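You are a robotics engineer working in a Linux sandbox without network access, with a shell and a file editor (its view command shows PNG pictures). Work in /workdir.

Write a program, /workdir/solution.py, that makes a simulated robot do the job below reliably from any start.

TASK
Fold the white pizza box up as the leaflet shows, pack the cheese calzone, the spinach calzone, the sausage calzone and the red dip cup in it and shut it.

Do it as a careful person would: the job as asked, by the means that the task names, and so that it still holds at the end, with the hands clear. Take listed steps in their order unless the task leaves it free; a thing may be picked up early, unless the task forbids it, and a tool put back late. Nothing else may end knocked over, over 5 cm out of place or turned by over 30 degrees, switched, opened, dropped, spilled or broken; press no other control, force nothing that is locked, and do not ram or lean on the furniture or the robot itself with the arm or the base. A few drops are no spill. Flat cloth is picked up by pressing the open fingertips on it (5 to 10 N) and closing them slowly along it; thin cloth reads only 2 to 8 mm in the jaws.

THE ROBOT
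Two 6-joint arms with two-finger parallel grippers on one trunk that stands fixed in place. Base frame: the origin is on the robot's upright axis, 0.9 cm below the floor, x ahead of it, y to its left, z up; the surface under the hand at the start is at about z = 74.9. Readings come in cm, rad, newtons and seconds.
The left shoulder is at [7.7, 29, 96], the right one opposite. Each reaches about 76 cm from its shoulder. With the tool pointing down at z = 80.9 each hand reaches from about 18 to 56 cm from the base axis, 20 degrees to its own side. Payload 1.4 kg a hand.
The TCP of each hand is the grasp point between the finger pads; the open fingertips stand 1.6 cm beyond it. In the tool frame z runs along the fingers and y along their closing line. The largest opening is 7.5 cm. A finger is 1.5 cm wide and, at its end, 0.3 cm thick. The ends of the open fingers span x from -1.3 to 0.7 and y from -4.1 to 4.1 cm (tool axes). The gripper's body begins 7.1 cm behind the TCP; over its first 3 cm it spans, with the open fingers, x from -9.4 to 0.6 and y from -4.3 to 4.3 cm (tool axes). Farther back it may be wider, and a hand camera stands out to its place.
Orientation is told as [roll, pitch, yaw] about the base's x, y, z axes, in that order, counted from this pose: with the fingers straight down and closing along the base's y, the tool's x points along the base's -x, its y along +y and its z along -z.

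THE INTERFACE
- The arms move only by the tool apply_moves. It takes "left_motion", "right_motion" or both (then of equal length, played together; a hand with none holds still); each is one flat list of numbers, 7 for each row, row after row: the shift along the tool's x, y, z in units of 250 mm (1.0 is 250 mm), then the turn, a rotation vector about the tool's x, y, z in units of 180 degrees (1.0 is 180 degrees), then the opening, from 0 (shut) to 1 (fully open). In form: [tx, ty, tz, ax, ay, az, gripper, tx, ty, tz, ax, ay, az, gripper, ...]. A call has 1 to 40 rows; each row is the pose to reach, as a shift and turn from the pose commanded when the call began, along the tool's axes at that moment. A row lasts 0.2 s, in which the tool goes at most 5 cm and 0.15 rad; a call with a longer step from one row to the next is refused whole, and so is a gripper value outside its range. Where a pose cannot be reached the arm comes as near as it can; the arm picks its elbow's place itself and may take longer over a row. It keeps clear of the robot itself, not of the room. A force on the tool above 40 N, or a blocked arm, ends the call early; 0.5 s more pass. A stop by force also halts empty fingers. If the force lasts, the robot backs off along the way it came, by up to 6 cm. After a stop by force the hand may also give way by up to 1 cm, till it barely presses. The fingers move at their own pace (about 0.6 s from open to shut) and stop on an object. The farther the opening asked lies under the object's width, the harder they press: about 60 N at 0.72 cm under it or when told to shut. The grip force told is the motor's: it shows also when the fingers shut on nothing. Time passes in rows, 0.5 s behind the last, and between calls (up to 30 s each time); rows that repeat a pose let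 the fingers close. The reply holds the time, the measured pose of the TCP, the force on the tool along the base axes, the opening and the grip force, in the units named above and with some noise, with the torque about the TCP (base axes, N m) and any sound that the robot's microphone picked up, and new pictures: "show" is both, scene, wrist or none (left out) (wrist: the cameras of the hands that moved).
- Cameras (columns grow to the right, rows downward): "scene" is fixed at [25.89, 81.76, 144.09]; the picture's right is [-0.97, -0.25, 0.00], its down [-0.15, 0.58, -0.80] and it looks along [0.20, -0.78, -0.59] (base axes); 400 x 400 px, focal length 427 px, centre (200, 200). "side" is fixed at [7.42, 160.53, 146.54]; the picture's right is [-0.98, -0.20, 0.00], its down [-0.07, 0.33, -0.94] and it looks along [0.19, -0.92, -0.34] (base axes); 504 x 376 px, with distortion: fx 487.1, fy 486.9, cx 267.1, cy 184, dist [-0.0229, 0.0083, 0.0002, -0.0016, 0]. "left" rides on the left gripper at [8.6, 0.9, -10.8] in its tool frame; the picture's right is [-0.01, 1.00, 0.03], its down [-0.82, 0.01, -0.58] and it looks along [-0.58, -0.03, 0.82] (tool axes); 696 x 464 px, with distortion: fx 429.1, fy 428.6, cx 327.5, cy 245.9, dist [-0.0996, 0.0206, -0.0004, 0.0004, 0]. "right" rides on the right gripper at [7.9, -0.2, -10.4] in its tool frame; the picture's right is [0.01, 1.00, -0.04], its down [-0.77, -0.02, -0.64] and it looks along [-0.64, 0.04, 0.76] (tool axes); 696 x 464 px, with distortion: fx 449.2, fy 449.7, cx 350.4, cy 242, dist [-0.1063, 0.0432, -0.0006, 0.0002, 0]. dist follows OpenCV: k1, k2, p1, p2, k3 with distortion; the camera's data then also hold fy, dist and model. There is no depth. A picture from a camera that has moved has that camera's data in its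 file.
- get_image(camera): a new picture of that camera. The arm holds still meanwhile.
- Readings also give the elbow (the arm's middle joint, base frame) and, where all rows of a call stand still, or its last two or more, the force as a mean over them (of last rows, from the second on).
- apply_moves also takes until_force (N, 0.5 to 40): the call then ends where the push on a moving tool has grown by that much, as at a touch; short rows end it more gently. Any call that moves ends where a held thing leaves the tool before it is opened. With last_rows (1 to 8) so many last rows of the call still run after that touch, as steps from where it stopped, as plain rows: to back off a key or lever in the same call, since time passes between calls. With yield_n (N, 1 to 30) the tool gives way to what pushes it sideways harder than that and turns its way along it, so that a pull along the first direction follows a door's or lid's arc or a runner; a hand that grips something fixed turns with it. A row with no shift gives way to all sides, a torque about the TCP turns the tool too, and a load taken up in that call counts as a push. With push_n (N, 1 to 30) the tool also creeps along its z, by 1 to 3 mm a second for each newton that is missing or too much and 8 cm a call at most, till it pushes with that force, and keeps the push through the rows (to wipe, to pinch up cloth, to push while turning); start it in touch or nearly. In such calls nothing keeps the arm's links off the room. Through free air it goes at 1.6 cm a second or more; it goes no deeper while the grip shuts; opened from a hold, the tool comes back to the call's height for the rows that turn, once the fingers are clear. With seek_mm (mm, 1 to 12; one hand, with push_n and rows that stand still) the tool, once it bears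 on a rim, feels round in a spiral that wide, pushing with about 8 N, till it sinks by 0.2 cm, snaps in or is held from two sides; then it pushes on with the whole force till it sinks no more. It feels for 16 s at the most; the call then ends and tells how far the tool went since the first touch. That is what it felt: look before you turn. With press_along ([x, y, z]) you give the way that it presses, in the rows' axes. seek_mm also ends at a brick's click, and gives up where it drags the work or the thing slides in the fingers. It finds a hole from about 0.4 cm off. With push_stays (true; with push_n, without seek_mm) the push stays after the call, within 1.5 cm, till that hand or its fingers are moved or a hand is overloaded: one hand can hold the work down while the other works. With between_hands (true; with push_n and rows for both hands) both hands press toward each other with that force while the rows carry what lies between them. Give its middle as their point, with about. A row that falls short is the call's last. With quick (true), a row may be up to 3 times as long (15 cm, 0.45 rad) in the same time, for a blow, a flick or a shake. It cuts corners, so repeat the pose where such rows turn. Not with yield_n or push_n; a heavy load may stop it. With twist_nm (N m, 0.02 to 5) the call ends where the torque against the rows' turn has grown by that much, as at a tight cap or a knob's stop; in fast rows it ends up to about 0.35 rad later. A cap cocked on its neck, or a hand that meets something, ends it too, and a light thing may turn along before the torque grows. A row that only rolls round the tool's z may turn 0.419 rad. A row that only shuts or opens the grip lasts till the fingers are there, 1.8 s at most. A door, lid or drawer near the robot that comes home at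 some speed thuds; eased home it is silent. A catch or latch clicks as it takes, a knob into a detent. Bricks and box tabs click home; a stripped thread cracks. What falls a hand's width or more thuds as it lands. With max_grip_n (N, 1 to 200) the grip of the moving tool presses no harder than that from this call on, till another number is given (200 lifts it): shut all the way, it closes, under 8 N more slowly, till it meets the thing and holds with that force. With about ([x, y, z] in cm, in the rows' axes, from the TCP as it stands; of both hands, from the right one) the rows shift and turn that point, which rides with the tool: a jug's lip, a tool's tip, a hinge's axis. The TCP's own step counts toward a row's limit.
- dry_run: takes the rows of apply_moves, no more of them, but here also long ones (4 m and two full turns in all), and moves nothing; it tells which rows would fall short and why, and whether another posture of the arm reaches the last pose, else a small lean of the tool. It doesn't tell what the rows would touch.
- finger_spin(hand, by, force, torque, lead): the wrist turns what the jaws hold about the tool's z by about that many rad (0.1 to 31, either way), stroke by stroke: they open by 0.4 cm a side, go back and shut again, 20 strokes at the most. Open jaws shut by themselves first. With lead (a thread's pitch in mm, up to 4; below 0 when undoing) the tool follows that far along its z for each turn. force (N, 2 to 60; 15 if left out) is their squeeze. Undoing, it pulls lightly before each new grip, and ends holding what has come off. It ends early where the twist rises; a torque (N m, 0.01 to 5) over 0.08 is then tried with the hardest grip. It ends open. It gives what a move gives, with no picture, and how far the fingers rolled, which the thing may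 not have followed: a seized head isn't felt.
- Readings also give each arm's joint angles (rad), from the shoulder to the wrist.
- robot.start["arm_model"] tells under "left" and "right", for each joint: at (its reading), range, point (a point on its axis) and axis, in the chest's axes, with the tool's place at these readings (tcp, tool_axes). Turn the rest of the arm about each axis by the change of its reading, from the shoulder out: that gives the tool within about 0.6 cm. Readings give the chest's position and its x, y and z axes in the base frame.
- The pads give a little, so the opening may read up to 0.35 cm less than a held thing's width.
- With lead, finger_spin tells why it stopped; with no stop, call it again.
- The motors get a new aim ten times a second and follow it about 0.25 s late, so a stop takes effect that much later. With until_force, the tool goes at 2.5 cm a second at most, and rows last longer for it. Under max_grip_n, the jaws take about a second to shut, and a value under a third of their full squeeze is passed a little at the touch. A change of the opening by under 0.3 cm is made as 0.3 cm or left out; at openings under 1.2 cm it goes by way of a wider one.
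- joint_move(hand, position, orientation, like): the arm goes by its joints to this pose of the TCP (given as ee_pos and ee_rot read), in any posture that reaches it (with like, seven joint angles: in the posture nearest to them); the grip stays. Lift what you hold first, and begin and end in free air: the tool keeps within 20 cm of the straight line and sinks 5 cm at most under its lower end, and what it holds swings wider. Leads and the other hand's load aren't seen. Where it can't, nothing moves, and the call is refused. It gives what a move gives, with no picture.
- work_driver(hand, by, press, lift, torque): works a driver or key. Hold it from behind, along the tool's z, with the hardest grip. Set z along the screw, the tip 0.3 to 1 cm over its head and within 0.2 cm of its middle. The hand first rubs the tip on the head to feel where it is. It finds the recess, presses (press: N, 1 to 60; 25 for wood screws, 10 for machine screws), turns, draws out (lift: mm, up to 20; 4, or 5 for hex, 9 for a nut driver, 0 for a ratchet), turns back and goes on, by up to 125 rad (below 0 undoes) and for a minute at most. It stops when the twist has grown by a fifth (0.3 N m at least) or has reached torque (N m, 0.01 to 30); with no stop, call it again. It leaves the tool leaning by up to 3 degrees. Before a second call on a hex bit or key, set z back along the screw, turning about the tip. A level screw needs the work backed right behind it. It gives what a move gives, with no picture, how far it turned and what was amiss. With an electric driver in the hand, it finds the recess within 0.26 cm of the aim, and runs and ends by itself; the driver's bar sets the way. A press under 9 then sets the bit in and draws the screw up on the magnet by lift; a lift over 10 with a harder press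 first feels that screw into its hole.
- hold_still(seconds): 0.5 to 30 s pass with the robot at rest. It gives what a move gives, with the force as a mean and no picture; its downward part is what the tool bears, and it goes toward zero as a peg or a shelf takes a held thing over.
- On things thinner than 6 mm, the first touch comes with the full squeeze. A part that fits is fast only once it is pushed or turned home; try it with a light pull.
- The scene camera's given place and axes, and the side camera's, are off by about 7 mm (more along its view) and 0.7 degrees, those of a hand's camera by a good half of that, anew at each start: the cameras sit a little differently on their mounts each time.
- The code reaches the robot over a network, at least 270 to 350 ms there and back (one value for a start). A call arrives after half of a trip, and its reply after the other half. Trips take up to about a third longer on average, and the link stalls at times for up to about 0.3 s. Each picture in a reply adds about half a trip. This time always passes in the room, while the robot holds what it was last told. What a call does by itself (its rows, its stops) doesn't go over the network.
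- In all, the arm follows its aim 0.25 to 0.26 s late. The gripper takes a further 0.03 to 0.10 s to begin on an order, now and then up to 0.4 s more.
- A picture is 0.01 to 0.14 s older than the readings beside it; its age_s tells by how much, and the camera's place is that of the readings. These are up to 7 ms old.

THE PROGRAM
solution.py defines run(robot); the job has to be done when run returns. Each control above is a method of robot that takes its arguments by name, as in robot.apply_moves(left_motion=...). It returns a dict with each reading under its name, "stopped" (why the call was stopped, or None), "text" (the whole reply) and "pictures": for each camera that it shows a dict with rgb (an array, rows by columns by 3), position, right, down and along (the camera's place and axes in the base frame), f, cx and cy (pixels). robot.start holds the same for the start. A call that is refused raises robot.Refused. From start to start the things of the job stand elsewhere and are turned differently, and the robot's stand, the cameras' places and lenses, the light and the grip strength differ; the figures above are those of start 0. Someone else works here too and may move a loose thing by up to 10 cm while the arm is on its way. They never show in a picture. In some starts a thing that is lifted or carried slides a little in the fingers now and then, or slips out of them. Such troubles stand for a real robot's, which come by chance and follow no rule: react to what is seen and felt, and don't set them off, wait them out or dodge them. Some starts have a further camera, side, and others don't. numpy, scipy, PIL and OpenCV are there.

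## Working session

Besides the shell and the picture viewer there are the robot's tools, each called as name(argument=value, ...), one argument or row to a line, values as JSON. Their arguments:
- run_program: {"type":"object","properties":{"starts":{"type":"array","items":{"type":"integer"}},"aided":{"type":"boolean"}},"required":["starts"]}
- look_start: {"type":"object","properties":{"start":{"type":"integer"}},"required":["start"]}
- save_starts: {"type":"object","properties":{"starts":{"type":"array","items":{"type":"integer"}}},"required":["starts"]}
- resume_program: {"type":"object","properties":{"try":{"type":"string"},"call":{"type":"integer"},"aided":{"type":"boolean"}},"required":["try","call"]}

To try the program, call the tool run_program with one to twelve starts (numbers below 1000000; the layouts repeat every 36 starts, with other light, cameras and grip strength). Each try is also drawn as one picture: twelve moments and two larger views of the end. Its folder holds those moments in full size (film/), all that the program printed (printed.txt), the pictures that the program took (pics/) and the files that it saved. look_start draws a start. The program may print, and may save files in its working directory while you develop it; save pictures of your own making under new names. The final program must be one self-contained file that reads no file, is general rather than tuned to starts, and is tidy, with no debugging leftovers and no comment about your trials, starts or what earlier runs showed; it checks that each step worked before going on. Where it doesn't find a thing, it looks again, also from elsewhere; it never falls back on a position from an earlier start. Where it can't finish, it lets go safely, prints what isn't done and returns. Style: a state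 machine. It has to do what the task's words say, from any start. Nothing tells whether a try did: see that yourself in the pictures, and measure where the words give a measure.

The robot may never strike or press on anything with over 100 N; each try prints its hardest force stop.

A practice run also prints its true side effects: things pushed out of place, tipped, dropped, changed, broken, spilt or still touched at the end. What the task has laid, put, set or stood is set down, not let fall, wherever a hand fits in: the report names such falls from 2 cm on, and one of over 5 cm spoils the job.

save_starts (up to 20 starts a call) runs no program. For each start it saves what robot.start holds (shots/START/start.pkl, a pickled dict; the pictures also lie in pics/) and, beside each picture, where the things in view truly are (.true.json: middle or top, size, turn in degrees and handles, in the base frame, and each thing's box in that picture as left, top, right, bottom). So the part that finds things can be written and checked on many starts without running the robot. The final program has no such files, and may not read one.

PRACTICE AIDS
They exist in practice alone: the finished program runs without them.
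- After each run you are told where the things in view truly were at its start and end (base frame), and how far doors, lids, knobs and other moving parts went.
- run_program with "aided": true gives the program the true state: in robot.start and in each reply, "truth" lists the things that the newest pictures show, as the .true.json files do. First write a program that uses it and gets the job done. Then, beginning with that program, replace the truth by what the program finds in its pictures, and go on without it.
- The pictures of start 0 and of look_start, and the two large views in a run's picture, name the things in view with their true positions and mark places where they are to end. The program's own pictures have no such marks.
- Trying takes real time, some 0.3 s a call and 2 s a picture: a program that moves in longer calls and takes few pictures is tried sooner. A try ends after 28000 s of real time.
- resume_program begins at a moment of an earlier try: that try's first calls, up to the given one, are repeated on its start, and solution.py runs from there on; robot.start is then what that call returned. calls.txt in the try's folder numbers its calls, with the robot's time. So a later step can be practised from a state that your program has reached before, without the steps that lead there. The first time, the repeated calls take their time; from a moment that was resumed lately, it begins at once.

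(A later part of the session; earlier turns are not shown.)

```bash
cd /workdir && ./ln 085 'FAULT|MISREAD|END|ERROR|Lid|Roll|Latch|Drag' 170
```

```text
== 085_start0
[43] 36 Drag back l(0,8,0,225)  v0.99 ^0 back=-0(0) lid=0(0) | 38.7 5.9 164 e0.1,-0.2,-1
[338] 300 Roll front l(0,1,5) r(0,4,30,90,270) v0.51 sw180/8 sw253/5 ^90 front=90(90) rim=89(86) inner=91(94) s+=89(89) s-=89(89) fe+=90(90) fe-=90(90) | 39.8 13.4 171 e0
[565] 549 LiftLid lid r(1,29,1,-20,0) l(-20,1) v0.62 ^7 back=6(4) lid=-4(0) flap=77(77) w+=84(85) w-=90(92) be+=85(84) be-=89(92) | 42.8 15.8 178 e0.1,-0.1,-0
[599]   MISREAD flap=86(76) be+=90(100)
[599] 565 ShutLid lid r(30,-1,0,11.5) l(-20,1) v0.80 ^94 back=88(86) lid=94(95) flap=86(86) w+=88(83) w-=90(93) be+=90(90) be-=90(89) | 43.4 15.9 180 e-0.0,-0.4,-1
[603]   MISREAD be+=90(98)
[604] END CHECK faults 0 cpu 185
== 085_start1
[281] 245 Roll front l(0,1,5) r(0,4,30,90,270) v0.51 sw172/7 sw253/4 ^90 front=90(90) rim=89(86) inner=90(94) s+=90(89) s-=89(89) fe+=90(90) fe-=90(90) | 41.5 16.1 181 e0
[459] FAULT PACK left arm: stopped in row 7 (left hand): the held thing left the tool; the commanded pose is now the measured o
[590] 575 LiftLid lid r(1,29,1,-20,0) l(-10,1) v0.65 ^6 back=6(4) lid=-4(0) flap=70(64) w+=73(75) w-=93(94) be+=92(90) be-=88(89) | 40.6 15.5 175 e-0.1,0.2,-0
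[625]   MISREAD flap=-5(64) w+=10(75)
[625] 590 ShutLid lid r(20,-1,0,10) l(-10,1) v0.83 ^88 back=52(56) lid=50(45) flap=-5(-5) w+=10(10) w-=93(95) be+=93(92) be-=88(88) | 41.3 17.3 179 e0.1,0.3,1
[659]   MISREAD back=51(90) lid=49(74)
[659] 625 ShutLid lid r(30,-1,0,11.5) l(0,1) v0.77 ^58 back=51(51) lid=49(49) flap=-5(-5) w+=10(10) w-=89(95) be+=93(89) be-=89(87) | 41.4 17.4 179 e0.9,12.5,7
[659] FAULT SHUT the box does not look as it should
[710]   MISREAD back=52(90) lid=50(74)
[710] 679 ShutLid lid r(0,-1,-4,13) l(-10,1) v0.87 ^78 back=52(52) lid=50(50) flap=-9(-4) w+=10(10) w-=92(93) be+=92(93) be-=89(86) | 39.3 7.3 179 e1.0,7.4,-13
[710] FAULT SHUT the box does not look as it should
[722] END SHUT faults 3 cpu 200
== 085_start13
[307] 270 Roll front l(10,1,5) r(0,4,30,90,270) v0.51 sw168/7 sw255/5 ^90 front=90(90) rim=87(86) inner=92(94) s+=89(89) s-=89(89) fe+=90(90) fe-=90(90) | 38.8 9.6 175 e1
[499] FAULT PACK left arm: stopped in row 4 (left hand): the held thing left the tool; the commanded pose is now the measured o
[511]   MISREAD flap=74(82)
[520] FAULT PACK left arm: stopped in row 2 (left hand): the held thing left the tool; the commanded pose is now the measured o
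[614] END PACK faults 2 cpu 152
== 085_start19
[57] 50 Drag back l(0,8,-30,180)  v0.85 ^0 back=-0(0) lid=0(0) | 45.3 14.9 175 e-0.1,0.2,-0
[89]   MISREAD fe+=-0(-63)
[133]   MISREAD be+=-45(0)
[421]   MISREAD fe-=86(76)
[421] 358 Roll front l(0,1,5) r(0,4,30,90,270) v0.51 sw176/8 sw259/6 ^90 front=52(49) rim=41(29) inner=73(85) s+=88(88) s-=88(89) fe+=86(81) fe-=86(86) | 41.6 18.0 182 e0
[430]   MISREAD fe+=86(103)
[472] 430 Roll front l(10,1,3.5) r(0,4,30,90,270) v0.50 sw204/2 sw265/7 ^91 front=90(90) rim=92(86) inner=88(94) s+=91(89) s-=91(89) fe+=90(90) fe-=90(90) | 39.3 13.6 201
[712] END FLAPS faults 0 cpu 191
== 085_start3
[42] 35 Drag back r(0,8,0,180)  v0.98 ^0 back=-0(0) lid=0(0) | 38.3 11.9 169 e0.1,-0.0,1
[69]   MISREAD be-=-8(0) fe-=-8(0)
[337] 300 Roll front l(0,1,5) r(0,4,30,90,270) v0.50 sw172/7 sw255/5 ^90 front=90(90) rim=82(86) inner=97(94) s+=89(89) s-=89(89) fe+=90(90) fe-=90(90) | 39.2 12.6 175 e0
[599] 584 LiftLid lid r(1,26,1,-20,0) l(-10,1) v0.59 ^6 back=6(4) lid=-4(0) flap=72(68) w+=84(85) w-=92(94) be+=91(93) be-=92(90) | 43.5 15.9 179 e0.3,0.0,0
[633]   MISREAD flap=86(68) be+=91(102)
[633] 599 ShutLid lid r(30,-1,0,11.5) l(-10,1) v0.83 ^94 back=88(87) lid=94(95) flap=86(86) w+=88(84) w-=92(91) be+=91(91) be-=91(91) | 43.6 14.8 180 e0.4,0.2,1
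[637]   MISREAD be+=91(99)
[638] END CHECK faults 0 cpu 164
== 085_start31
[64]   MISREAD be+=-45(0)
[335] 310 Roll front l(10,1,5) r(0,4,30,90,270) v0.51 sw170/7 ^90 front=90(48) rim=46(0) inner=122(16) s+=88(88) s-=88(86) fe+=90(82) fe-=90(85) | 38.0 8.9 177 e1.1,0.1,-
[335] FAULT FRONT right arm: stopped in row 5 (left hand): the held thing left the tool; the commanded pose is now the measured 
[349]   MISREAD fe+=86(95)
[362] 349 Roll front l(0,1,5) r(0,1,42,90,270) v0.47 sw189/2 ^87 front=87(48) rim=34(23) inner=112(75) s+=92(89) s-=91(86) fe+=90(87) fe-=90(83) | 38.1 9.4 176 e1.1,0.2,-
[362] FAULT FRONT right arm: stopped in row 1 (left hand): the held thing left the tool; the commanded pose is now the measured 
[423] 376 Roll front l(-10,1,3.5) r(0,1,42,90,270) v0.36 sw190/2 sw256/7 ^90 front=90(90) rim=90(86) inner=90(94) s+=91(89) s-=89(89) fe+=90(90) fe-=90(90) | 38.3 10.9 17
[706] 688 LiftLid lid r(1,29,1,-20,0) l(-20,1) v0.65 ^10 back=5(0) lid=-4(0) flap=81(80) w+=78(76) w-=90(87) be+=85(91) be-=93(96) | 43.2 14.8 177 e1.1,-0.0,-0
[737]   MISREAD w-=90(82)
[737] 717 LiftLid lid r(1,26,1,-20,10) l(0,1) v0.60 ^7 back=8(0) lid=-3(0) flap=81(79) w+=78(73) w-=90(90) be+=87(87) be-=93(93) | 41.4 4.3 178 e1.1,-0.2,-1
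[778]   MISREAD back=62(74)
[778] 737 ShutLid lid r(0,-1,0,11.5) l(-10,1) v0.95 ^40 back=62(62) lid=25(27) flap=81(76) w+=75(75) w-=90(85) be+=90(82) be-=94(92) | 42.2 9.0 178 e1.0,0.0,-1
[796] END SHUT faults 2 cpu 210
== 085_start32
[396] 365 Roll front l(10,1,5) r(0,4,30,90,270) v0.51 sw176/7 sw257/6 ^90 front=90(48) rim=70(0) inner=110(15) s+=88(84) s-=88(89) fe+=90(82) fe-=90(86) | 35.7 9.4 178 e0
[396] FAULT FRONT right arm: stopped in row 1 (left hand): the held thing left the tool; the commanded pose is now the measured 
[410]   MISREAD fe-=87(95)
[465] 410 Roll front l(10,1,3.5) r(0,4,30,90,270) v0.42 sw200/2 sw263/8 ^91 front=52(51) rim=40(32) inner=73(88) s+=92(92) s-=92(94) fe+=88(84) fe-=88(86) | 35.7 11.2 176
[525] 465 Roll front l(10,1,5) r(0,4,42,90,270) v0.18 sw211/3 sw263/11 ^91 front=52(51) rim=39(33) inner=76(86) s+=91(92) s-=92(93) fe+=88(82) fe-=88(87) | 36.5 13.9 170 
[591] 525 Roll front l(0,1,3.5) r(0,4,42,90,270) v0.35 sw209/2 sw266/18 ^91 front=52(52) rim=33(29) inner=78(84) s+=92(92) s-=92(93) fe+=88(82) fe-=88(86) | 37.5 16.0 164
[598] END FRONT faults 1 cpu 123
== 085_start35
[204] FAULT EARS the inner is out of reach
[346]   MISREAD fe-=87(79)
[346] 289 Roll front l(-20,1,5) r(0,4,30,45,180) v0.17 sw179/7 sw254/5 ^91 front=52(54) rim=35(29) inner=78(87) s+=92(93) s-=90(91) fe+=90(93) fe-=87(87) | 45.5 19.8 171 
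[435]   MISREAD front=90(57) rim=80(21) inner=99(66) w+=0(49)
[435] 381 Roll front l(10,1,3.5) r(0,4,42,0,180) v0.44 sw205/2 sw266/8 ^90 front=90(90) rim=80(86) inner=99(94) s+=91(89) s-=90(89) fe+=90(90) fe-=90(90) | 44.1 13.5 190 
[695] FAULT PACK the box has moved
[743] 728 LiftLid lid r(1,29,1,-20,0) l(-20,1) v0.65 ^6 back=6(5) lid=-4(0) flap=73(72) w+=86(87) w-=92(95) be+=91(92) be-=92(91) | 41.9 9.3 177 e0.6,-0.0,-1
[775]   MISREAD flap=86(72) be+=90(100)
[775] 743 ShutLid lid r(0,-1,-4,11.5) l(-10,1) v0.88 ^94 back=88(86) lid=94(95) flap=86(86) w+=88(88) w-=92(94) be+=90(90) be-=90(96) | 41.9 9.8 175 e0.6,-0.2,-0
[779]   MISREAD be-=90(98)
[780] END CHECK faults 2 cpu 233
== 085_start5
[127]   MISREAD s+=7(17)
[149] 142 Drag back l(5,8,0,90)  v0.94 ^0 back=-0(0) lid=0(0) | 46.2 15.2 178 e0.1,-0.3,0
[172]   MISREAD be+=-39(0)
[394] 372 Roll front l(0,1,5) r(0,4,30,45,180) v0.22 sw167/7 ^90 front=90(48) rim=28(0) inner=126(17) s+=87(87) s-=87(86) fe+=90(83) fe-=90(81) | 41.2 15.1 176 e0.4,0.2,0
[394] FAULT FRONT right arm: stopped in row 1 (left hand): the held thing left the tool; the commanded pose is now the measured 
[467] 416 Roll front l(-10,1,5) r(0,4,30,90,270) v0.25 sw180/2 sw255/8 ^91 front=52(50) rim=40(32) inner=78(88) s+=91(93) s-=88(89) fe+=88(84) fe-=86(84) | 38.8 14.5 171 
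[475]   MISREAD fe-=84(93)
[482] END FRONT faults 1 cpu 134
== 085_start6
[70] FAULT SIDES left arm: stopped in row 2 (left hand): the held thing left the tool; the commanded pose is now the measured o
[179]   MISREAD be+=-45(-35) fe-=-35(0)
[374] 337 Roll front l(0,1,5) r(0,1,42,90,270) v0.43 sw177/7 sw254/4 ^90 front=90(90) rim=88(86) inner=92(94) s+=89(89) s-=89(89) fe+=90(90) fe-=90(90) | 41.1 9.5 175 e-0
[581] FAULT PACK right arm: stopped in row 7 (right hand): the held thing left the tool; the commanded pose is now the measured
[686] 670 LiftLid lid r(1,29,1,-20,0) l(-20,1) v0.65 ^6 back=6(4) lid=-3(0) flap=88(88) w+=71(73) w-=86(87) be+=87(89) be-=91(91) | 43.0 14.6 179 e0.2,0.3,-0
[720]   MISREAD back=38(67) lid=18(0) w+=64(76) be+=88(-7)
[720] 686 ShutLid lid r(30,-1,0,11.5) l(-10,1) v0.83 ^41 back=38(38) lid=18(18) flap=89(87) w+=64(64) w-=86(86) be+=88(88) be-=91(92) | 44.5 19.4 180 e0.5,7.5,-0
[734] 732 ShutLid lid r(30,-1,-4,10) l(-30,1) v0.25 ^0 back=38(38) lid=18(18) flap=89(87) w+=64(64) w-=86(86) be+=88(88) be-=91(92) | 44.5 19.4 180 e0.5,7.5,-0
[734] FAULT SHUT the box has moved
[746] END SHUT faults 3 cpu 241
== 085_start8
[85] 77 Drag back l(-5,3,0,90)  v1.00 ^0 back=0(0) lid=-0(0) | 38.8 16.6 177 e0.1,0.0,-0
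[333] 294 Roll front l(0,1,5) r(6,4,30,90,270) v0.52 sw176/8 sw256/6 ^90 front=90(90) rim=82(86) inner=97(94) s+=89(89) s-=89(89) fe+=90(90) fe-=90(90) | 38.8 15.5 176 e0
[594] 576 LiftLid lid r(1,26,1,-20,0) l(-30,1) v0.59 ^7 back=6(4) lid=-4(0) flap=90(92) w+=75(76) w-=92(97) be+=89(86) be-=92(92) | 43.2 14.8 176 e0.6,0.4,-0
[641]   MISREAD back=34(88) lid=16(24)
[641] 606 ShutLid lid r(30,-1,0,11.5) l(0,1) v0.83 ^40 back=34(34) lid=16(16) flap=91(93) w+=75(76) w-=92(96) be+=89(87) be-=92(91) | 42.1 14.8 174 e3.3,12.9,0
[644] 641 ShutLid lid r(20,-1,-4,10) l(-10,1) v0.67 ^16 back=34(34) lid=16(16) flap=91(93) w+=75(76) w-=92(96) be+=89(87) be-=92(91) | 42.1 14.8 174 e3.3,12.9,0
[644] FAULT SHUT the box has moved
[686] 664 ShutLid lid r(10,-1,-4,13) l(-10,1) v0.80 ^40 back=90(90) lid=37(74) flap=91(87) w+=73(75) w-=92(87) be+=91(89) be-=92(92) | 39.5 7.3 177 e3.9,9.6,-17
[686] FAULT SHUT right arm: stopped in row 17 (right hand): the force on the tool passed its limit at 40 N (the readings are fr
[699] FAULT RECOVER the box is not in sight
[710] FAULT RECOVER the box is not in sight
[710] END SHUT faults 3 cpu 211
== 085_start9
[30] FAULT SIDES right arm: stopped in row 9 (right hand): the force on the tool passed its limit at 40 N (the readings are fro
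[50] 43 Drag back l(5,8,15,45)  v0.89 ^0 back=-0(0) lid=0(0) | 42.9 12.8 176 e0.2,-0.0,-0
[107] FAULT SIDES left arm: stopped in row 9 (left hand): the held thing left the tool; the commanded pose is now the measured o
[407] 361 Roll front l(0,1,5) r(0,4,30,90,270) v0.22 sw168/7 sw255/4 ^91 front=90(90) rim=88(86) inner=91(94) s+=89(89) s-=89(89) fe+=90(90) fe-=90(90) | 41.3 16.9 174 e0
[573] FAULT PACK left arm: stopped in row 5 (left hand): the held thing left the tool; the commanded pose is now the measured o
[584] END PACK faults 3 cpu 136
```

```bash
cd /workdir && cat dev/folds.py
```

```text
def middle(name):
    """Where the middle of a panel's free edge lies along its crease."""
    outline = PANELS[name][3]
    y = apply(inv(crease(name)), np.c_[outline, np.zeros(len(outline))])[:, 1]
    return (y.min() + y.max()) / 2 + (1.5 * np.sign(y.sum()) if "wing" in name else 0)


def touch_down(arm, T, spot):
    """Lowers a fingertip until it rests lightly on what lies under it at the pose T."""
    arm.line(above(T, -0.6), step=0.8)
    arm.bear(-4 * Z, spot, 2)
    arm.accept()


class Pinch(Step):
    """Lifts a flat panel: one finger holds its parent down by the crease, the other takes the edge, the hand rolls."""

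    LEAN, PRESS, DRAW, SQUEEZE = 3.3, 24, 6.5, 18

    def __init__(self, cell, name):
        super().__init__(cell, name)
        self.depth, self.middle = depth_of(name) - CARD * (name == "inner"), middle(name)
        self.inside = 6.95 - self.depth
        places = (0, -2.5, 2.5) if name == "inner" else (0, -3, 3, -6, 6) if "side" in name else (0, -4, 4)

        def poses(*key):
            return ([self.pose(key, 7.5, -self.inside, -self.LEAN, z)[0] for z in (7, CARD / 2)]
                    + [self.pose(key, self.depth, 0, roll)[0] for roll in (key[3] / 2, key[3])])

        def mark(x):
            return lambda fore, flip, u, roll: apply(self.C, (x, u + self.middle, 0))

        self.ways = Ways(itertools.product(range(-40, 41, 10), (1, -1), places, (46, 36)),
                         lambda fore, flip, u, roll: 0.01 * abs(fore) + 0.015 * abs(u) + 0.015 * (46 - roll),
                         poses, (7.5, 7.5, 6, 6), family(name))
        self.ways.resting(mark(-1.2), lambda inland: 9 * (inland < 1))
        self.ways.resting(mark(self.depth), lambda inland: 0.35 * (np.abs(inland) < 1.6))

    def pose(self, key, width, x, roll, z=CARD / 2):
        T, spot = leaning(key[0], key[1], roll, (x, key[2] + self.middle, z), -width / 2 - 0.1)
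        return self.C @ T, spot

    def work(self, arm, key, plan):
        cell = self.cell
        self.approach(arm, plan.work.poses[0], 7.5)
        T, spot = self.pose(key, 7.5, -self.inside, -self.LEAN)
        T, (out, along) = cell.B @ T, self.H[:3, :2].T
        arm.line(above(T, 2))
        arm.settle(0.2)
        arm.line([above(T, 1), T, above(T, -0.25)], step=0.8)
        # The fingers close while they press lightly, as they would chatter under the full push.
        arm.bear(-6 * Z, spot * (1, 0.3, 1), 2)
        arm.send([arm.cmd] * 6, np.linspace(7.5, self.depth + 1.0, 7)[1:], loose=True)
        arm.bear(-self.PRESS * Z - self.DRAW / 2 * out, spot * (1, 0.3, 1))
        spot, start = self.pose(key, arm.width, 0, 0)[1], arm.pose()
        arm.jaws(0, loose=True, max_grip_n=12)
        if arm.width > self.depth - 0.8:
            rolls = np.r_[0, np.linspace(0, key[3], key[3] // 4 + 1)]
            arm.through([hinge(apply(start, spot), -along, roll * DEG) @ start for roll in rolls],
                        -self.PRESS * Z - self.DRAW * out, [spot] * len(rolls), max_grip_n=self.SQUEEZE)
        arm.jaws(min(arm.width + 0.35, 7.5), loose=True, max_grip_n=200)
        arm.accept()
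        arm.line([arm.pose()] * 2 + [above(arm.pose(), 1.2)], loose=True)
        arm.line([above(arm.pose(), 3), cell.B @ plan.work.poses[0]], width=7.5, loose=True)
        cell.ang[self.name] = 15


class Fold(Step):
    """A step in which a finger pushes a panel round its crease."""

    def swing(self, arm, start, end, pose, push, lead=20, steer=False):
        """Follows pose(angle) = (pose, fingertip, opening), each stretch from where the hand has truly got to."""
        B, H, grid = self.cell.B, self.H, np.arange(start, end + 8)
        track = np.array([apply(inv(self.C) @ T, spot) * (1, 0, 1) for T, spot, _ in map(pose, grid)])
        angle, extra, bias, stuck = start, 0.0, np.zeros(3), 0
        for _ in range(30):
            to, force = min(angle + lead, end + 4), push(angle + 5)
            poses, spots, widths = zip(*map(pose, np.linspace(angle, to, 4)[1:]))
            arm.through([shift(*H[:3, :3] @ bias) @ B @ T for T in poses], force + extra * unit(force), spots, widths, hold=0)
            tip = spots[-1] * (1, arm.width / max(widths[-1], 0.1), 1)
            off = track - apply(inv(H) @ arm.pose(), tip) * (1, 0, 1)
            k = np.linalg.norm(off, axis=1).argmin()
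            stuck = (stuck + 1) * (extra == 9 and grid[k] < angle + 2)
            angle, bias = grid[k], steer * np.clip(0.9 * bias + 0.5 * off[k], -0.8, 0.8)
            extra = np.clip(extra + np.clip((to - angle - 6) / 8, -1, 1.5), 0, 9)
            if angle >= end - 5 or stuck == 3:
                break
        return angle

    def passes(self, *angles):
        """The panel, with all that hangs on it, at these angles."""
        return Blocks([box_blocks(np.eye(4), {**self.cell.ang, self.name: a})[n] for a in angles for n in family(self.name)])

    def across(self, angle):
        """The direction in which a panel at this angle moves on."""
        return (self.H @ bent(angle))[:3, 2]


class Sweep(Fold):
    """Bends a lifted panel so far over, with the outer finger of the open hand, that it springs back to upright."""

    def __init__(self, cell, name, top):
        super().__init__(cell, name)
        self.top, self.start, self.depth, self.middle = top, cell.ang[name], depth_of(name), middle(name)
        self.changes, self.swept = family(name), self.passes(100, 125, 150, top)
        rolls = [(-20, -20), (-10, -10), (-3, -5)] + [(-3, 15), (-10, 0)] * (top < 155)

        def poses(*key):
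            return [above(self.pose(key, angle, out)[0], z) for angle, out, z in
                    ((self.start, 1.2, 6), (self.start, 1.2, 0), (90, 0, 0), (top, 0, 0), (80, 3.5, 6))]

        self.ways = Ways([(*key, *roll) for key in itertools.product(range(-40, 41, 10), (1, -1), (0, -3, 3, -6, 6))
                          for roll in rolls],
                         lambda fore, flip, u, roll, _: 0.005 * abs(fore) + 0.02 * abs(u) + 0.1 * (roll > -5),
                         poses, 7.5, family(name))
        self.helps = holds(18, 22, 26, 30, 34) if PANELS[name][0] == "lid" else holds(-8, -4, 0, 4, 8)

    def mismatch(self, key, places):
        return 0.04 * np.abs(apply(inv(self.C), places)[:, 1] - self.middle - key[2])

    def pose(self, key, angle, out=0.0, under=1.7):
        """The finger bears on the panel's edge with its pad or, when the panel leans away, on its face with its tip."""
        roll = np.interp(angle, (30, 100), key[3:])
        if angle < 90 + roll:
            p = apply(bent(angle), (self.depth, 0, -CARD / 2))
            p = p - bent(roll)[:3, 2] * min(under, p[2])
        else:
            p = apply(bent(angle), (self.depth - under, 0, -CARD / 2 - 0.15 * np.sin((angle - 90 - roll) * DEG)))
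        T, spot = leaning(key[0], key[1], roll, p + (out, key[2] + self.middle, 0), 3.75)
        return self.C @ T, spot, 7.5

    def work(self, arm, key, plan):
        cell = self.cell
        self.approach(arm, plan.work.poses[0], 7.5)
        start, out = cell.ang[self.name], self.H[:3, 0]
        height = self.depth * np.sin(start * DEG)
        under = height if height < 2.6 else 1.9
        T, spot, _ = self.pose(key, start, 1.2, under)
        T = cell.B @ T
        on_table = height < 2.6 and cell.inland(apply(T, spot)) > 1
        if not on_table:
            under = min(1.9, height - 0.45)
            T = cell.B @ self.pose(key, start, 1.2, under)[0]

        def pose(angle):
            # The blank and the hand give under the push, so the finger has to go that much farther.
            return self.pose(key, angle, np.interp(angle, (35, 70), (0, -0.6)), np.interp(angle, (90, 125), (under, 1.9)))

        arm.line(above(T, under + 2))
        arm.settle(0.5)
        if on_table:
            touch_down(arm, T, spot)
        else:
            arm.line(T, step=0.8)
            arm.settle(0.2)
        arm.line(cell.B @ pose(start)[0], 0.4, push=-5 * out - on_table * Z, spot=spot)
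        self.swing(arm, start, self.top, pose, lambda a: self.across(a) * np.interp(a, (0, 70, 110, 170), (1.5, 4, 6.5, 11))
                   - out * np.interp(a, (35, 70, 100, 130, 160), (6.5, 1.5, 3, 3, 0)))
        arm.accept()
        arm.line([shift(*1.5 * out + 4 * Z) @ arm.pose(), cell.B @ plan.work.poses[-1]], 1, loose=True)
        cell.ang[self.name] = 85


def overhang(R, way):
    """How far the shut fingers stand out in this level direction beyond their tip."""
    S = moved(frame(R), finger_spheres(0))
    up, ahead = S[:, 2] - S[:, 2].min(), S[:, :3] @ way + S[:, 3]
    return ahead[up < 4].max() - ahead[up < 0.4].max()


def touching(T, block, away):
    """The tool pose, moved away until its shut fingers just touch the block."""
    s = np.arange(-0.5, 7, 0.05)
    hit = np.nonzero(Blocks([block]).gap(moved(T, finger_spheres(0)) + s[:, None, None] * np.r_[away, 0]) < 0)[0]
    return shift(*away * (s[hit[-1]] if len(hit) else 0)) @ T


class Ear(Fold):
    """Bends an ear of a raised side in with the shut fingers."""

    def __init__(self, cell, name, top):
        super().__init__(cell, name)
        self.top, self.start, self.angles, self.side = top, cell.ang[name], dict(cell.ang), PANELS[name][0]
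        self.depth, self.middle = depth_of(name), middle(name)
        face = {a: (self.C @ bent(a))[:3, 2] for a in (self.start, 0, 50, 100, top)}
        self.tips = [apply(self.C @ bent(a), (self.depth - 1.7, self.middle, -out)) + z * Z for a, out, z in
                     ((self.start, 2.5, 5), (self.start, 2.5, -1), (45, 0.5, -1), (90, 0.5, 0), (top, 0.5, 0), (70, 0.5, 5))]

        def cost(*key):
            R = STANCES[key]
            return 0.004 * key[0] + 0.2 * overhang(R, face[top]) + 0.03 * sum(overhang(R, face[a]) for a in (0, 50, 100))

        def poses(*key):
            back = face[self.start] * overhang(STANCES[key], face[self.start])
            return [placed(STANCES[key], tip - back * (k < 2)) for k, tip in enumerate(self.tips)]

        self.ways = Ways([key for key, R in STANCES.items() if overhang(R, face[top]) < 1.5 and overhang(R, face[0]) < 2.2],
                         cost, poses, 0, family(self.side))
        self.helps, self.swept = holds(-8, 0, 8, 18, 26), self.passes(45, 90, 120, top)

    def mismatch(self, key, places):
        return 9 * (np.linalg.norm(places[:, :2] - self.tips[4][:2], axis=1) < 7)

    def pose(self, key, angle, out=0.0):
        P = self.C @ bent(angle)
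        tip = apply(P, (self.depth - np.interp(angle, (40, 100), (1.3, 1.9)), self.middle, 0))
        away = unit(P[:3, 2] * (-1, -1, 0))
        T = touching(placed(STANCES[key], tip - np.interp(angle, (40, 100), (1.4, 0.5)) * Z),
                     box_blocks(np.eye(4), {**self.angles, self.name: angle})[self.name], away)
        return shift(*away * out) @ T, TIP, 0

    def work(self, arm, key, plan):
        cell, up = self.cell, shift(*5 * self.C[:3, 1] * np.sign(self.C[2, 1]))
        self.approach(arm, up @ self.pose(key, self.start, 1.3)[0], 0)
        start = cell.ang[self.name]
        first = self.pose(key, start, 1.5)[0]
        arm.line([cell.B @ up @ first, cell.B @ first], step=1)
        arm.settle(0.2)
        self.swing(arm, start - 10, self.top, lambda a: self.pose(key, a),
                   lambda a: self.across(a) * 0.007 * max(a, 20), 28)
        back = [cell.B @ self.pose(key, a)[0] for a in np.linspace(self.top, 0.55 * self.top - 15, 7)]
        arm.accept()
        arm.line(back)
        arm.rise(6)
        cell.ang[self.name] = 0.55 * self.top


class Roll(Fold):
    """Raises the front wall, rolls the inner wall over the front ears and presses its tabs home.

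    The hand's path is told by the inner wall's slope, the sum of the three creases' angles.
    """

    HEEL = np.array([-9.0, 0, -7.1])
    STATION = (40.5, 9, 177)

    def __init__(self, cell):
        super().__init__(cell, "front")
        front, bend = cell.ang["front"], cell.ang["rim"] + cell.ang["inner"]
        self.start = front + bend
        self.fronts = (front, front + 8, max(front + 10, 76))
        self.slopes = np.add(self.fronts, (bend, max(bend + 15, 35), max(bend + 15, 50)))
        self.level = max(self.slopes[-1], 172)

        def poses(*key):
            return ([above(self.carried(key, a, out)[0], z) for a, out, z in ((self.start, 1.5, 5), (self.start, 1.5, 0), (120, 0, 0))]
                    + [self.rolled(key, a)[0] for a in (180, 268)] + [self.heeled(key, 31)])

        self.ways = Ways([(fore * s, s, u * s) for fore in range(-30, 11, 10) for s in (1, -1) for u in (3.5, 5)],
                         lambda fore, flip, u: 0.005 * abs(fore) + 0.02 * abs(u), poses, (0, 0, 0, 5, 5, 2), PANELS)
        self.ways.resting(lambda fore, flip, u: apply(self.C, (12.5, u, 0)), lambda inland: 0.2 * (inland < 1.5) + 0.3 * (np.abs(inland) < 1.5))
        self.helps = holds(1, 4)

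    def mismatch(self, key, places):
        return 0.02 * np.abs(places[:, 0])

    def straddled(self, key, slope, front, reach, lean, gap=None, out=0.0):
        """One finger is this far along the inner wall; the other is shut on it, or backs the front wall at a gap."""
        rim = np.interp(slope, (20, 60, 200, 270), (0, 12, 14, 70))
        P = bent(front) @ shift(5.31, 0, 0) @ bent(rim) @ shift(0.68, 0, 0) @ bent(slope - front - rim)
        p = apply(P, (reach, 0, -0.3))
        if slope < 95 - lean:
            edge, along = apply(P, (5.27, 0, -0.3)), bent(95 - lean)[:3, 0]
            p = edge - along * min(5.27 - reach, edge[2] / along[2])
        width = 0 if gap is None else np.clip((5.31 * np.cos(front * DEG) + gap - p[0]) / np.cos(lean * DEG), 1.3, 7.5)
        T, spot = leaning(key[0], key[1], -lean, p + (out, key[2], 0), -width / 2 - 0.1)
        return self.C @ T, spot, width

    def carried(self, key, a, out=0.0):
        return self.straddled(key, a, np.interp(a, self.slopes, self.fronts), np.interp(a, (100, 150), (3.4, 3.7)),
                              np.interp(a, (90, 175), (35, 26)), np.interp(a, (110, 150), (0, 1.2)) if a > 110 else None, out)

    def rolled(self, key, a):
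        return self.straddled(key, a, np.interp(a, (180, 230), (77, 86)), np.interp(a, (235, 260), (3.6, 3.3)),
                              np.interp(a, (180, 200, 240), (30, 17, 0)), 0.1)

    def heeled(self, key, tilt):
        return self.C @ leaning(tilt * key[1], key[1], 0, (-0.34, key[2], 2.6))[0]

    def work(self, arm, key, plan):
        cell = self.cell
        self.approach(arm, plan.work.poses[0], self.carried(key, self.start)[2])
        self.get_under(arm, key)
        cell.clicks = 0
        if self.raise_wall(arm, key):
            cell.ang["front"] = 48
            if self.roll_over(arm, key):
                self.press_home(arm)
        self.let_go(arm)

    def get_under(self, arm, key):
        """Brings the fingertip under the inner wall, along the table if its edge is low."""
        cell, out = self.cell, self.H[:3, 0]
        T, spot, _ = self.carried(key, self.start)
        height, T = apply(T, spot)[2], cell.B @ T
        inland = cell.inland(apply(T, spot) + 1.5 * out)
        if height > 1 or inland < 1:
            T = above(T, 0 if height > 1 else -0.5 if inland < -1.5 else 0.2)
            arm.line(shift(*1.8 * out if self.start < 110 else -1.5 * self.across(self.start)) @ T)
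            arm.settle(0.3)
            arm.line(T)
            return
        T = shift(*1.5 * out - height * Z) @ T
        arm.line(above(T, 2))
        arm.settle(0.5)
        touch_down(arm, T, spot)
        high = lowest(moved(arm.pose(), finger_spheres(arm.width))) + 0.12 - cell.table
        arm.offset = arm.offset @ shift(0, 0, 0.6 * np.clip(high, -0.7, 0.7))
        arm.nudge(-1.7 * out, 0.4, push=-5 * out - Z, spot=spot)

    def raise_wall(self, arm, key):
        """Lifts the inner wall, and with it the front wall, and lays it level; tells whether that worked."""
        def push(a):
            here, there = (apply(self.cell.B @ T, spot) for T, spot, _ in (self.carried(key, a), self.carried(key, a + 8)))
            return unit(there - here) * np.interp(a, (150, 178), (3, 7)) - self.H[:3, 0] * np.interp(a, (20, 90), (3.5, 0))

        return self.swing(arm, self.start, self.level, lambda a: self.carried(key, a), push, steer=True) > 150

    def roll_over(self, arm, key):
        """Draws the outer finger up to the front wall and rolls the inner wall down; tells whether the jaws hold both."""
        B = self.cell.B
        rows = np.linspace((self.level, 76, 3.7, 26, 1.2), (self.level + 4, 77, 3.6, 30, 0.1), 6)
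        poses, spots, widths = zip(*(self.straddled(key, *row) for row in rows))
        arm.through([B @ T for T in poses], -7 * Z, spots, widths)
        if self.swing(arm, self.level, 258, lambda a: self.rolled(key, a),
                      lambda a: -Z * np.interp(a, (215, 250), (9, 4)), steer=True) < 235:
            return False
        arm.accept()
        arm.line([B @ self.heeled(key, key[0] * key[1])] * 3, width=1.25, loose=True)
        arm.line([B @ self.heeled(key, t) for t in np.linspace(key[0] * key[1], 29, 8)], turn=0.07, loose=True)
        return 0.55 < arm.width < 2

    def press_home(self, arm):
        """Holds the double wall loosely between the jaws and rubs its top down with the heel of the hand."""
        along = self.H[:3, 1]
        for force in (24, 26, 28):
            arm.jaws(0.86, 5, loose=True)
            arm.bear(-force * Z, self.HEEL)
            for way in (2, -2, -2, 2):
                arm.nudge(way * along, 0.3, push=4 * way * along - force * Z, spot=self.HEEL, loose=True)
            if self.cell.clicks >= 2:
                break
            # A firm squeeze brings the tabs over their slots.
            arm.bear(-8 * Z, self.HEEL, width=0.3)
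            arm.jaws(0.3, loose=True)

    def let_go(self, arm):
        arm.bear((0, 0, 0))
        arm.jaws(max(arm.width, 5), loose=True)
        arm.rise(8)


class Latch(Roll):
    """Presses the tabs home where the front wall stays rolled without their having clicked."""

    def __init__(self, cell):
        Step.__init__(self, cell, "front")
        self.ways = Ways([(0, s, u * s) for s in (1, -1) for u in (2, 3.5, 5)], lambda fore, flip, u: 0.02 * abs(u),
                         lambda *key: [above(self.heeled(key, 29), z) for z in (6, 0)], 4, PANELS)
        self.helps = holds(1, 4)

    def work(self, arm, key, plan):
        self.approach(arm, plan.work.poses[0], 4)
        arm.line(self.cell.B @ above(plan.work.poses[1], 0.8), step=1)
        arm.settle(0.3)
        self.press_home(arm)
        self.let_go(arm)
```

```bash
cd /workdir && cat dev/arm.py && cat tools/lg.py
```

```text
class Fault(Exception):
    """A step did not go as planned."""


class Arm:
    """Moves one arm. Poses are true ones; the motors' friction and the reading's error are allowed for."""

    DEAD = np.array([0.0055, 0.0055, 0.0035, 0.018, 0.017, 0.013])
    SAG = np.array([0, 0.004, 0.0025, 0.001, 0, 0])
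    STIFF = np.array([80.0, 80, 80, 15, 10, 10])

    def __init__(self, cell, name):
        self.cell, self.name = cell, name
        self.chain = Chain(name, cell.robot.start["arm_model"][name])
        self.err = Errors(self.chain)
        self.offset = np.eye(4)
        self.trim = np.zeros((2, 6))
        self.burden = np.zeros((0, 4))
        self.update(cell.robot.start)
        self.grip = self.width / 7.5
        self.restart()

    def restart(self):
        self.cmd, self.goal = self.read.copy(), self.q.copy()
        self.way, self.load = np.zeros(6), np.zeros(6)

    def resync(self):
        """In free air, commands the present pose outright, as it is not sure where a failed move left the command."""
        T = self.read
        self.cell.call("joint_move", hand=self.name, position=T[:3, 3].tolist(), orientation=rpy_of(T).tolist(),
                       like=self.chain.reading(self.q).tolist())
        self.restart()
        self.cmd = T

    def resume(self):
        """A stop cancels the commands of both arms; one that was pressing takes its push up again."""
        before, self.cmd = self.cmd, self.read.copy()
        if self.load.any():
            self.send([between(self.cmd, before, 0.5), before])

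    def accept(self):
        """Takes the place where the arm has got to as its goal."""
        self.goal = self.q.copy()

    def update(self, reply):
        if self.name + "_ee_pos" in reply:
            self.read = pose_of(reply[self.name + "_ee_pos"], reply[self.name + "_ee_rot"])
            self.q = self.chain.ik(self.read)[0]
            self.width = reply[self.name + "_grip_width"]
            self.squeeze = reply[self.name + "_gripper_force"]
            self.force = np.array(reply[self.name + "_contact_force"])

    @property
    def other(self):
        return self.cell.arms["left" if self.name == "right" else "right"]

    def pose(self):
        return self.err.true(self.read) @ self.offset

    def target(self):
        return self.err.true(self.chain.fk(self.goal)) @ self.offset

    def reading(self, T):
        """What is read when the tool truly stands at T."""
        return self.err.read(T @ inv(self.offset))

    def solve(self, readings):
        """Joint angles for poses as they are read."""
        Q, room = self.chain.ik(readings)
        if room.min() < min(self.chain.ik(self.read)[1], 0) - 0.06:
            raise Fault(f"{self.name} arm: the pose is out of its range")
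        return np.clip(Q, self.chain.low + 0.02, self.chain.high - 0.02)

    def spheres(self):
        return arm_spheres(self.chain, self.chain.ik(self.pose())[0], self.width)

    def aims(self, Q, push=(0, 0, 0), spot=TIP):
        """Poses to command for these joint angles, so that the tool's spot pushes with that force."""
        out, before = [], self.load
        for k, q in enumerate(Q):
            way = np.clip(self.way + (q - self.goal) / 0.003, -1, 1)
            full = np.r_[push, cross(self.chain.fk(q)[:3, :3] @ spot, push)]
            load = before + (full - before) * min(1, (k + 1) / min(len(Q), 3))
            # The motors take up their friction over several rows, or the force read jumps.
            n = int(np.abs(way - self.way)[:3].max() / (0.6 if np.linalg.norm(push) > 10 else 1.1)) + 1
            for t in np.arange(1, n + 1) / n:
                p, w, f = (a + t * (b - a) for a, b in ((self.goal, q), (self.way, way), (self.load, load)))
                J = self.chain.jacobian(p)
                friction = w * (self.DEAD + 0.00055 * np.abs(J[2])) + ((1 - w) * self.trim[0] + (1 + w) * self.trim[1]) / 2
                out.append(self.chain.fk(p + friction - self.SAG + J.T @ f / 100 / self.STIFF))
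            self.goal, self.way, self.load = q, way, load
        return out

    def join(self, aims):
        """Fills in aims where a step would be too long for one row."""
        out = []
        for A, B in zip([self.cmd] + aims, aims):
            d, a = apart(A, B)
            n = int(max(d / 4.8, a / 0.145)) + 1
            out += [between(A, B, (i + 1) / n) for i in range(n)]
        return out

    def send(self, aims, width=None, hold=1, loose=False, **options):
        """Plays the aims. The opening goes to width (cm), or through a list of widths."""
        aims = self.join(aims + [aims[-1] if aims else self.cmd] * hold)
        grips = np.atleast_1d(self.grip if width is None else np.divide(width, 7.5))
        grips = np.interp(np.arange(len(aims)), np.linspace(0, max(len(aims) - hold - 1, 1), len(grips)), grips)
        show = options.pop("show", "none")
        for k in range(0, len(aims), 40):
            rows = []
            for T, self.grip in zip(aims[k:k + 40], grips[k:]):
                D = inv(self.cmd) @ T
                rows += [*(D[:3, 3] / 25), *(rotvec(D[:3, :3]) / np.pi), self.grip]
            reply = self.cell.call("apply_moves", **{self.name + "_motion": [float(v) for v in rows]},
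                                   show=show if k + 40 >= len(aims) else "none", **options)
            passed, self.cmd = [self.cmd] + aims[k:], T
            if reply["stopped"]:
                self.other.resume()
                if loose and "held thing left" in reply["stopped"]:
                    self.cmd = self.read.copy()
                    done = min(k + int(re.search(r"row (\d+)", reply["stopped"])[1]), len(aims) - 1)
                    return self.send(aims[done:], grips[done:] * 7.5, 0, loose, show=show, **options)
                self.restart()
                raise Fault(f"{self.name} arm: {reply['stopped']}")
            short = re.search(r"out of reach.*row (\d+): (.*?); short by ([\d.]+)", reply["text"])
            if short:
                A, B = passed[int(short[1]) - 1:][:2]
                self.cmd = between(B, A, min(1, float(short[3]) / (apart(A, B)[0] + 1e-6)))
                self.accept()
                raise Fault(f"{self.name} arm: {short[2]}")
        return reply

    def line(self, poses, step=1.5, turn=0.1, push=(0, 0, 0), spot=TIP, **options):
        """Straight lines through the poses."""
        path, A = [], self.chain.fk(self.goal)
        for T in np.reshape(poses, (-1, 4, 4)):
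            B = self.reading(T)
            d, a = apart(A, B)
            n = int(max(d / step, a / turn) - 1e-6) + 1
            path += [between(A, B, (i + 1) / n) for i in range(n)]
            A = B
        return self.send(self.aims(self.solve(np.array(path)), push, spot), **options)

    def through(self, poses, push, spots, widths=None, **options):
        """Goes on from where it has got to through close poses, each with its own spot and opening."""
        self.accept()
        aims, openings = [], [self.grip * 7.5]
        for k, (T, spot) in enumerate(zip(poses, spots)):
            more = self.aims([self.solve(self.reading(T))], push, spot)
            aims += more
            openings += openings[-1:] * (len(more) - 1) + [widths[k] if widths else openings[-1]]
        return self.send(aims, openings[1:], loose=True, **options)

    def nudge(self, way, step=1.5, **options):
        """A straight move from where the hand has got to."""
        self.accept()
        return self.line(shift(*way) @ self.pose(), step, **options)

    def bear(self, push, spot=TIP, rows=3, **options):
        """Pushes, where the hand has got to, with this force."""
        self.accept()
        return self.send(self.aims([self.goal] * rows, push, spot), loose=True, **options)

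    def rise(self, height, aside=(0, 0, 0), **options):
        """Ends any push and lifts the hand, toward the shoulder as far as its reach demands."""
        self.accept()
        T = self.pose()
        home = unit((self.chain.base - T[:3, 3]) * (1, 1, 0))
        ends = [shift(*(height * Z + aside + back * home)) @ T for back in (0, 1, 2, -1, 4, -3)]
        end = max(ends, key=lambda E: min(self.chain.ik(self.reading(E))[1], 0))
        return self.line([T] * (1 + self.load.any()) + [end], loose=True, **options)

    def jaws(self, width, rows=3, **options):
        return self.send([], width, rows, **options)

    def slack(self):
        """The aim that takes the strain off the joints, so that the hand does not creep on."""
        self.goal, self.way, self.load = self.q.copy(), np.zeros(6), np.zeros(6)
        return self.chain.fk(self.goal - self.SAG)

    def adapt(self, rate):
        """Learns each joint's friction, in the way that it last went, from how far it stayed short."""
        short = np.clip(self.goal - self.q, -0.02, 0.02) * (np.abs(self.way) > 0.9)
        self.trim[(self.way > 0).astype(int), range(6)] += rate * short

    def settle(self, within=0.15, tries=3):
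        """In free air, takes out what the arm has stayed short of its goal."""
        for _ in range(tries):
            d, a = apart(self.read, self.chain.fk(self.goal))
            if d < within and a < 0.025:
                break
            self.adapt(0.7)
            short = self.goal - self.q
            self.way = np.where(np.abs(short) > 0.003, np.sign(short), self.way)
            self.send(self.aims([self.goal]))

    def go(self, T, width=None, **options):
        """Goes to a pose through free air."""
        end = self.solve(self.reading(T))
        gap = self.cell.gauge(self, max(self.width, width or 0))
        self.trim *= 0.5
        Q = [q for a, b in self.route(self.goal, end, gap) for q in self.steps(a, b, 3.4, 0.115)]
        return self.send(self.aims(Q), width, **options)

    def steps(self, a, b, step, turn):
        T = self.chain.fk(np.linspace(a, b, 5))
        d, w = np.max([apart(A, B) for A, B in zip(T, T[1:])], 0) * 4
        return np.linspace(a, b, int(max(d / step, w / turn)) + 2)[1:]

    def route(self, start, end, gap):
        """Legs in joint space that keep clear of everything; the ends may lie closer than the rest."""
        ends = [(self.chain.fk(q), min(gap(q) - 0.3, 2.5)) for q in (start, end)]

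        def clear(a, b):
            Q = self.steps(a, b, 1.5, 0.08)
            P = self.chain.fk(Q)[:, :3, 3]
            need = np.min([g + 0.2 * np.linalg.norm(P - T[:3, 3], axis=1) for T, g in ends], 0)
            return (gap(Q) > np.minimum(need, 2.5)).all()

        def raised(q, T):
            ways = [T @ shift(0, 0, -back) for back in (0, 4)]
            Q, room = self.chain.ik(np.array([shift(0, 0, up) @ A for up in (5, 10) for A in ways]))
            return [p for p in Q[room > 0.05] if clear(q, p)]

        if clear(start, end):
            return [(start, end)]
        trees = [[[q]] + [[q, p] for p in raised(q, T)] for q, (T, _) in zip((start, end), ends)]
        for a in trees[0]:
            for b in trees[1]:
                if clear(a[-1], b[-1]):
                    return list(zip(a + b[::-1], (a + b[::-1])[1:]))
        rng = np.random.default_rng(0)
        for k in range(1500):
            target = np.clip(start + (end - start) * rng.random() + rng.normal(0, 0.6, 6),
                             self.chain.low + 0.1, self.chain.high - 0.1)
            joined = []
            for tree in trees[::1 if k % 2 else -1]:
                near = min(tree, key=lambda p: np.linalg.norm(p[-1] - target))
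                if not joined:
                    target = near[-1] + (target - near[-1]) * min(1, 0.7 / np.linalg.norm(target - near[-1]))
                if self.chain.ik(self.chain.fk(target))[1] < 0.05 or not clear(near[-1], target):
                    break
                tree.append(near + [target])
                joined.append(tree)
            if len(joined) == 2:
                nodes, legs = trees[0][-1] + trees[1][-1][-2::-1], []
                while len(nodes) > 1:
                    far = next(j for j in range(len(nodes) - 1, 0, -1) if j == 1 or clear(nodes[0], nodes[j]))
                    legs.append((nodes[0], nodes[far]))
                    nodes = nodes[far:]
                return legs
        raise Fault(f"{self.name} arm: no free way")
"""python3 tools/lg.py RUN a b [panel or thing ...]: hand in the (believed at step start) box frame, true box shift"""
import pickle,glob,sys,numpy as np,zlib
for m in 'head kin cam box solid see'.split(): exec(open(f'/workdir/dev/{m}.py').read())
TRUE=eval(open('/workdir/dev/dev.py').read().split('TRUE = ')[1].split('}')[0]+'}')
d=sorted(glob.glob(f'/workdir/runs/{sys.argv[1]}*'))[0]; L=pickle.load(open(d+'/log.pkl','rb')); tru={}; b=None
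ch={h:Chain(h,pickle.load(open('/workdir/shots/18/start.pkl','rb'))['arm_model'][h]) for h in SIDE}; er={h:Errors(ch[h]) for h in SIDE}; st=None
f=lambda v,n=1:','.join(f'{x:.{n}f}' for x in v)
for e in L:
    o=e['out']
    for t in o.get('truth',[]):
        n=t['name'].replace('white pizza box ','')
        if n=='white pizza box': b=level(*t['centre'][:2],t['yaw'],t['centre'][2]); tilt=t['tilt']
        else: tru[TRUE.get(n,n.split()[0])]=t
    if st and int(sys.argv[2])<=e['n']<=int(sys.argv[3]):
        A,E,K=pickle.loads(zlib.decompress(st))[:3]
        for h in [k[:-7] for k in e['kw'] if 'motion' in k]:
            er[h].weights=E[h]; T=inv(K['B'])@er[h].true(pose_of(o[h+'_ee_pos'],o[h+'_ee_rot']))@A[h]['offset']; M=inv(b0)@b
            print(e['n'],h[0],'<'.join(e['tag'].split('<')[:2])[:18],f(apply(T,TIP)),'F',f(K['B'][:3,:3].T@o[h+'_contact_force'],0),f"w{o[h+'_grip_width']} g{o[h+'_gripper_force']:.0f}",'box',f(M[:2,3]),f'{yaw_of(M)/DEG:.0f}',f't{tilt}'*(tilt>0),
                  *['-' if n not in tru else f"{tru[n]['now']:.0f}" if 'now' in tru[n] else f(apply(inv(b),tru[n]['centre']))+f"/{tru[n]['yaw']:.0f}/{tru[n]['tilt']}" for n in sys.argv[4:]],(o['stopped'] or '')[:70])
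    if 'state' in e: st=e['state']; b0=b
```

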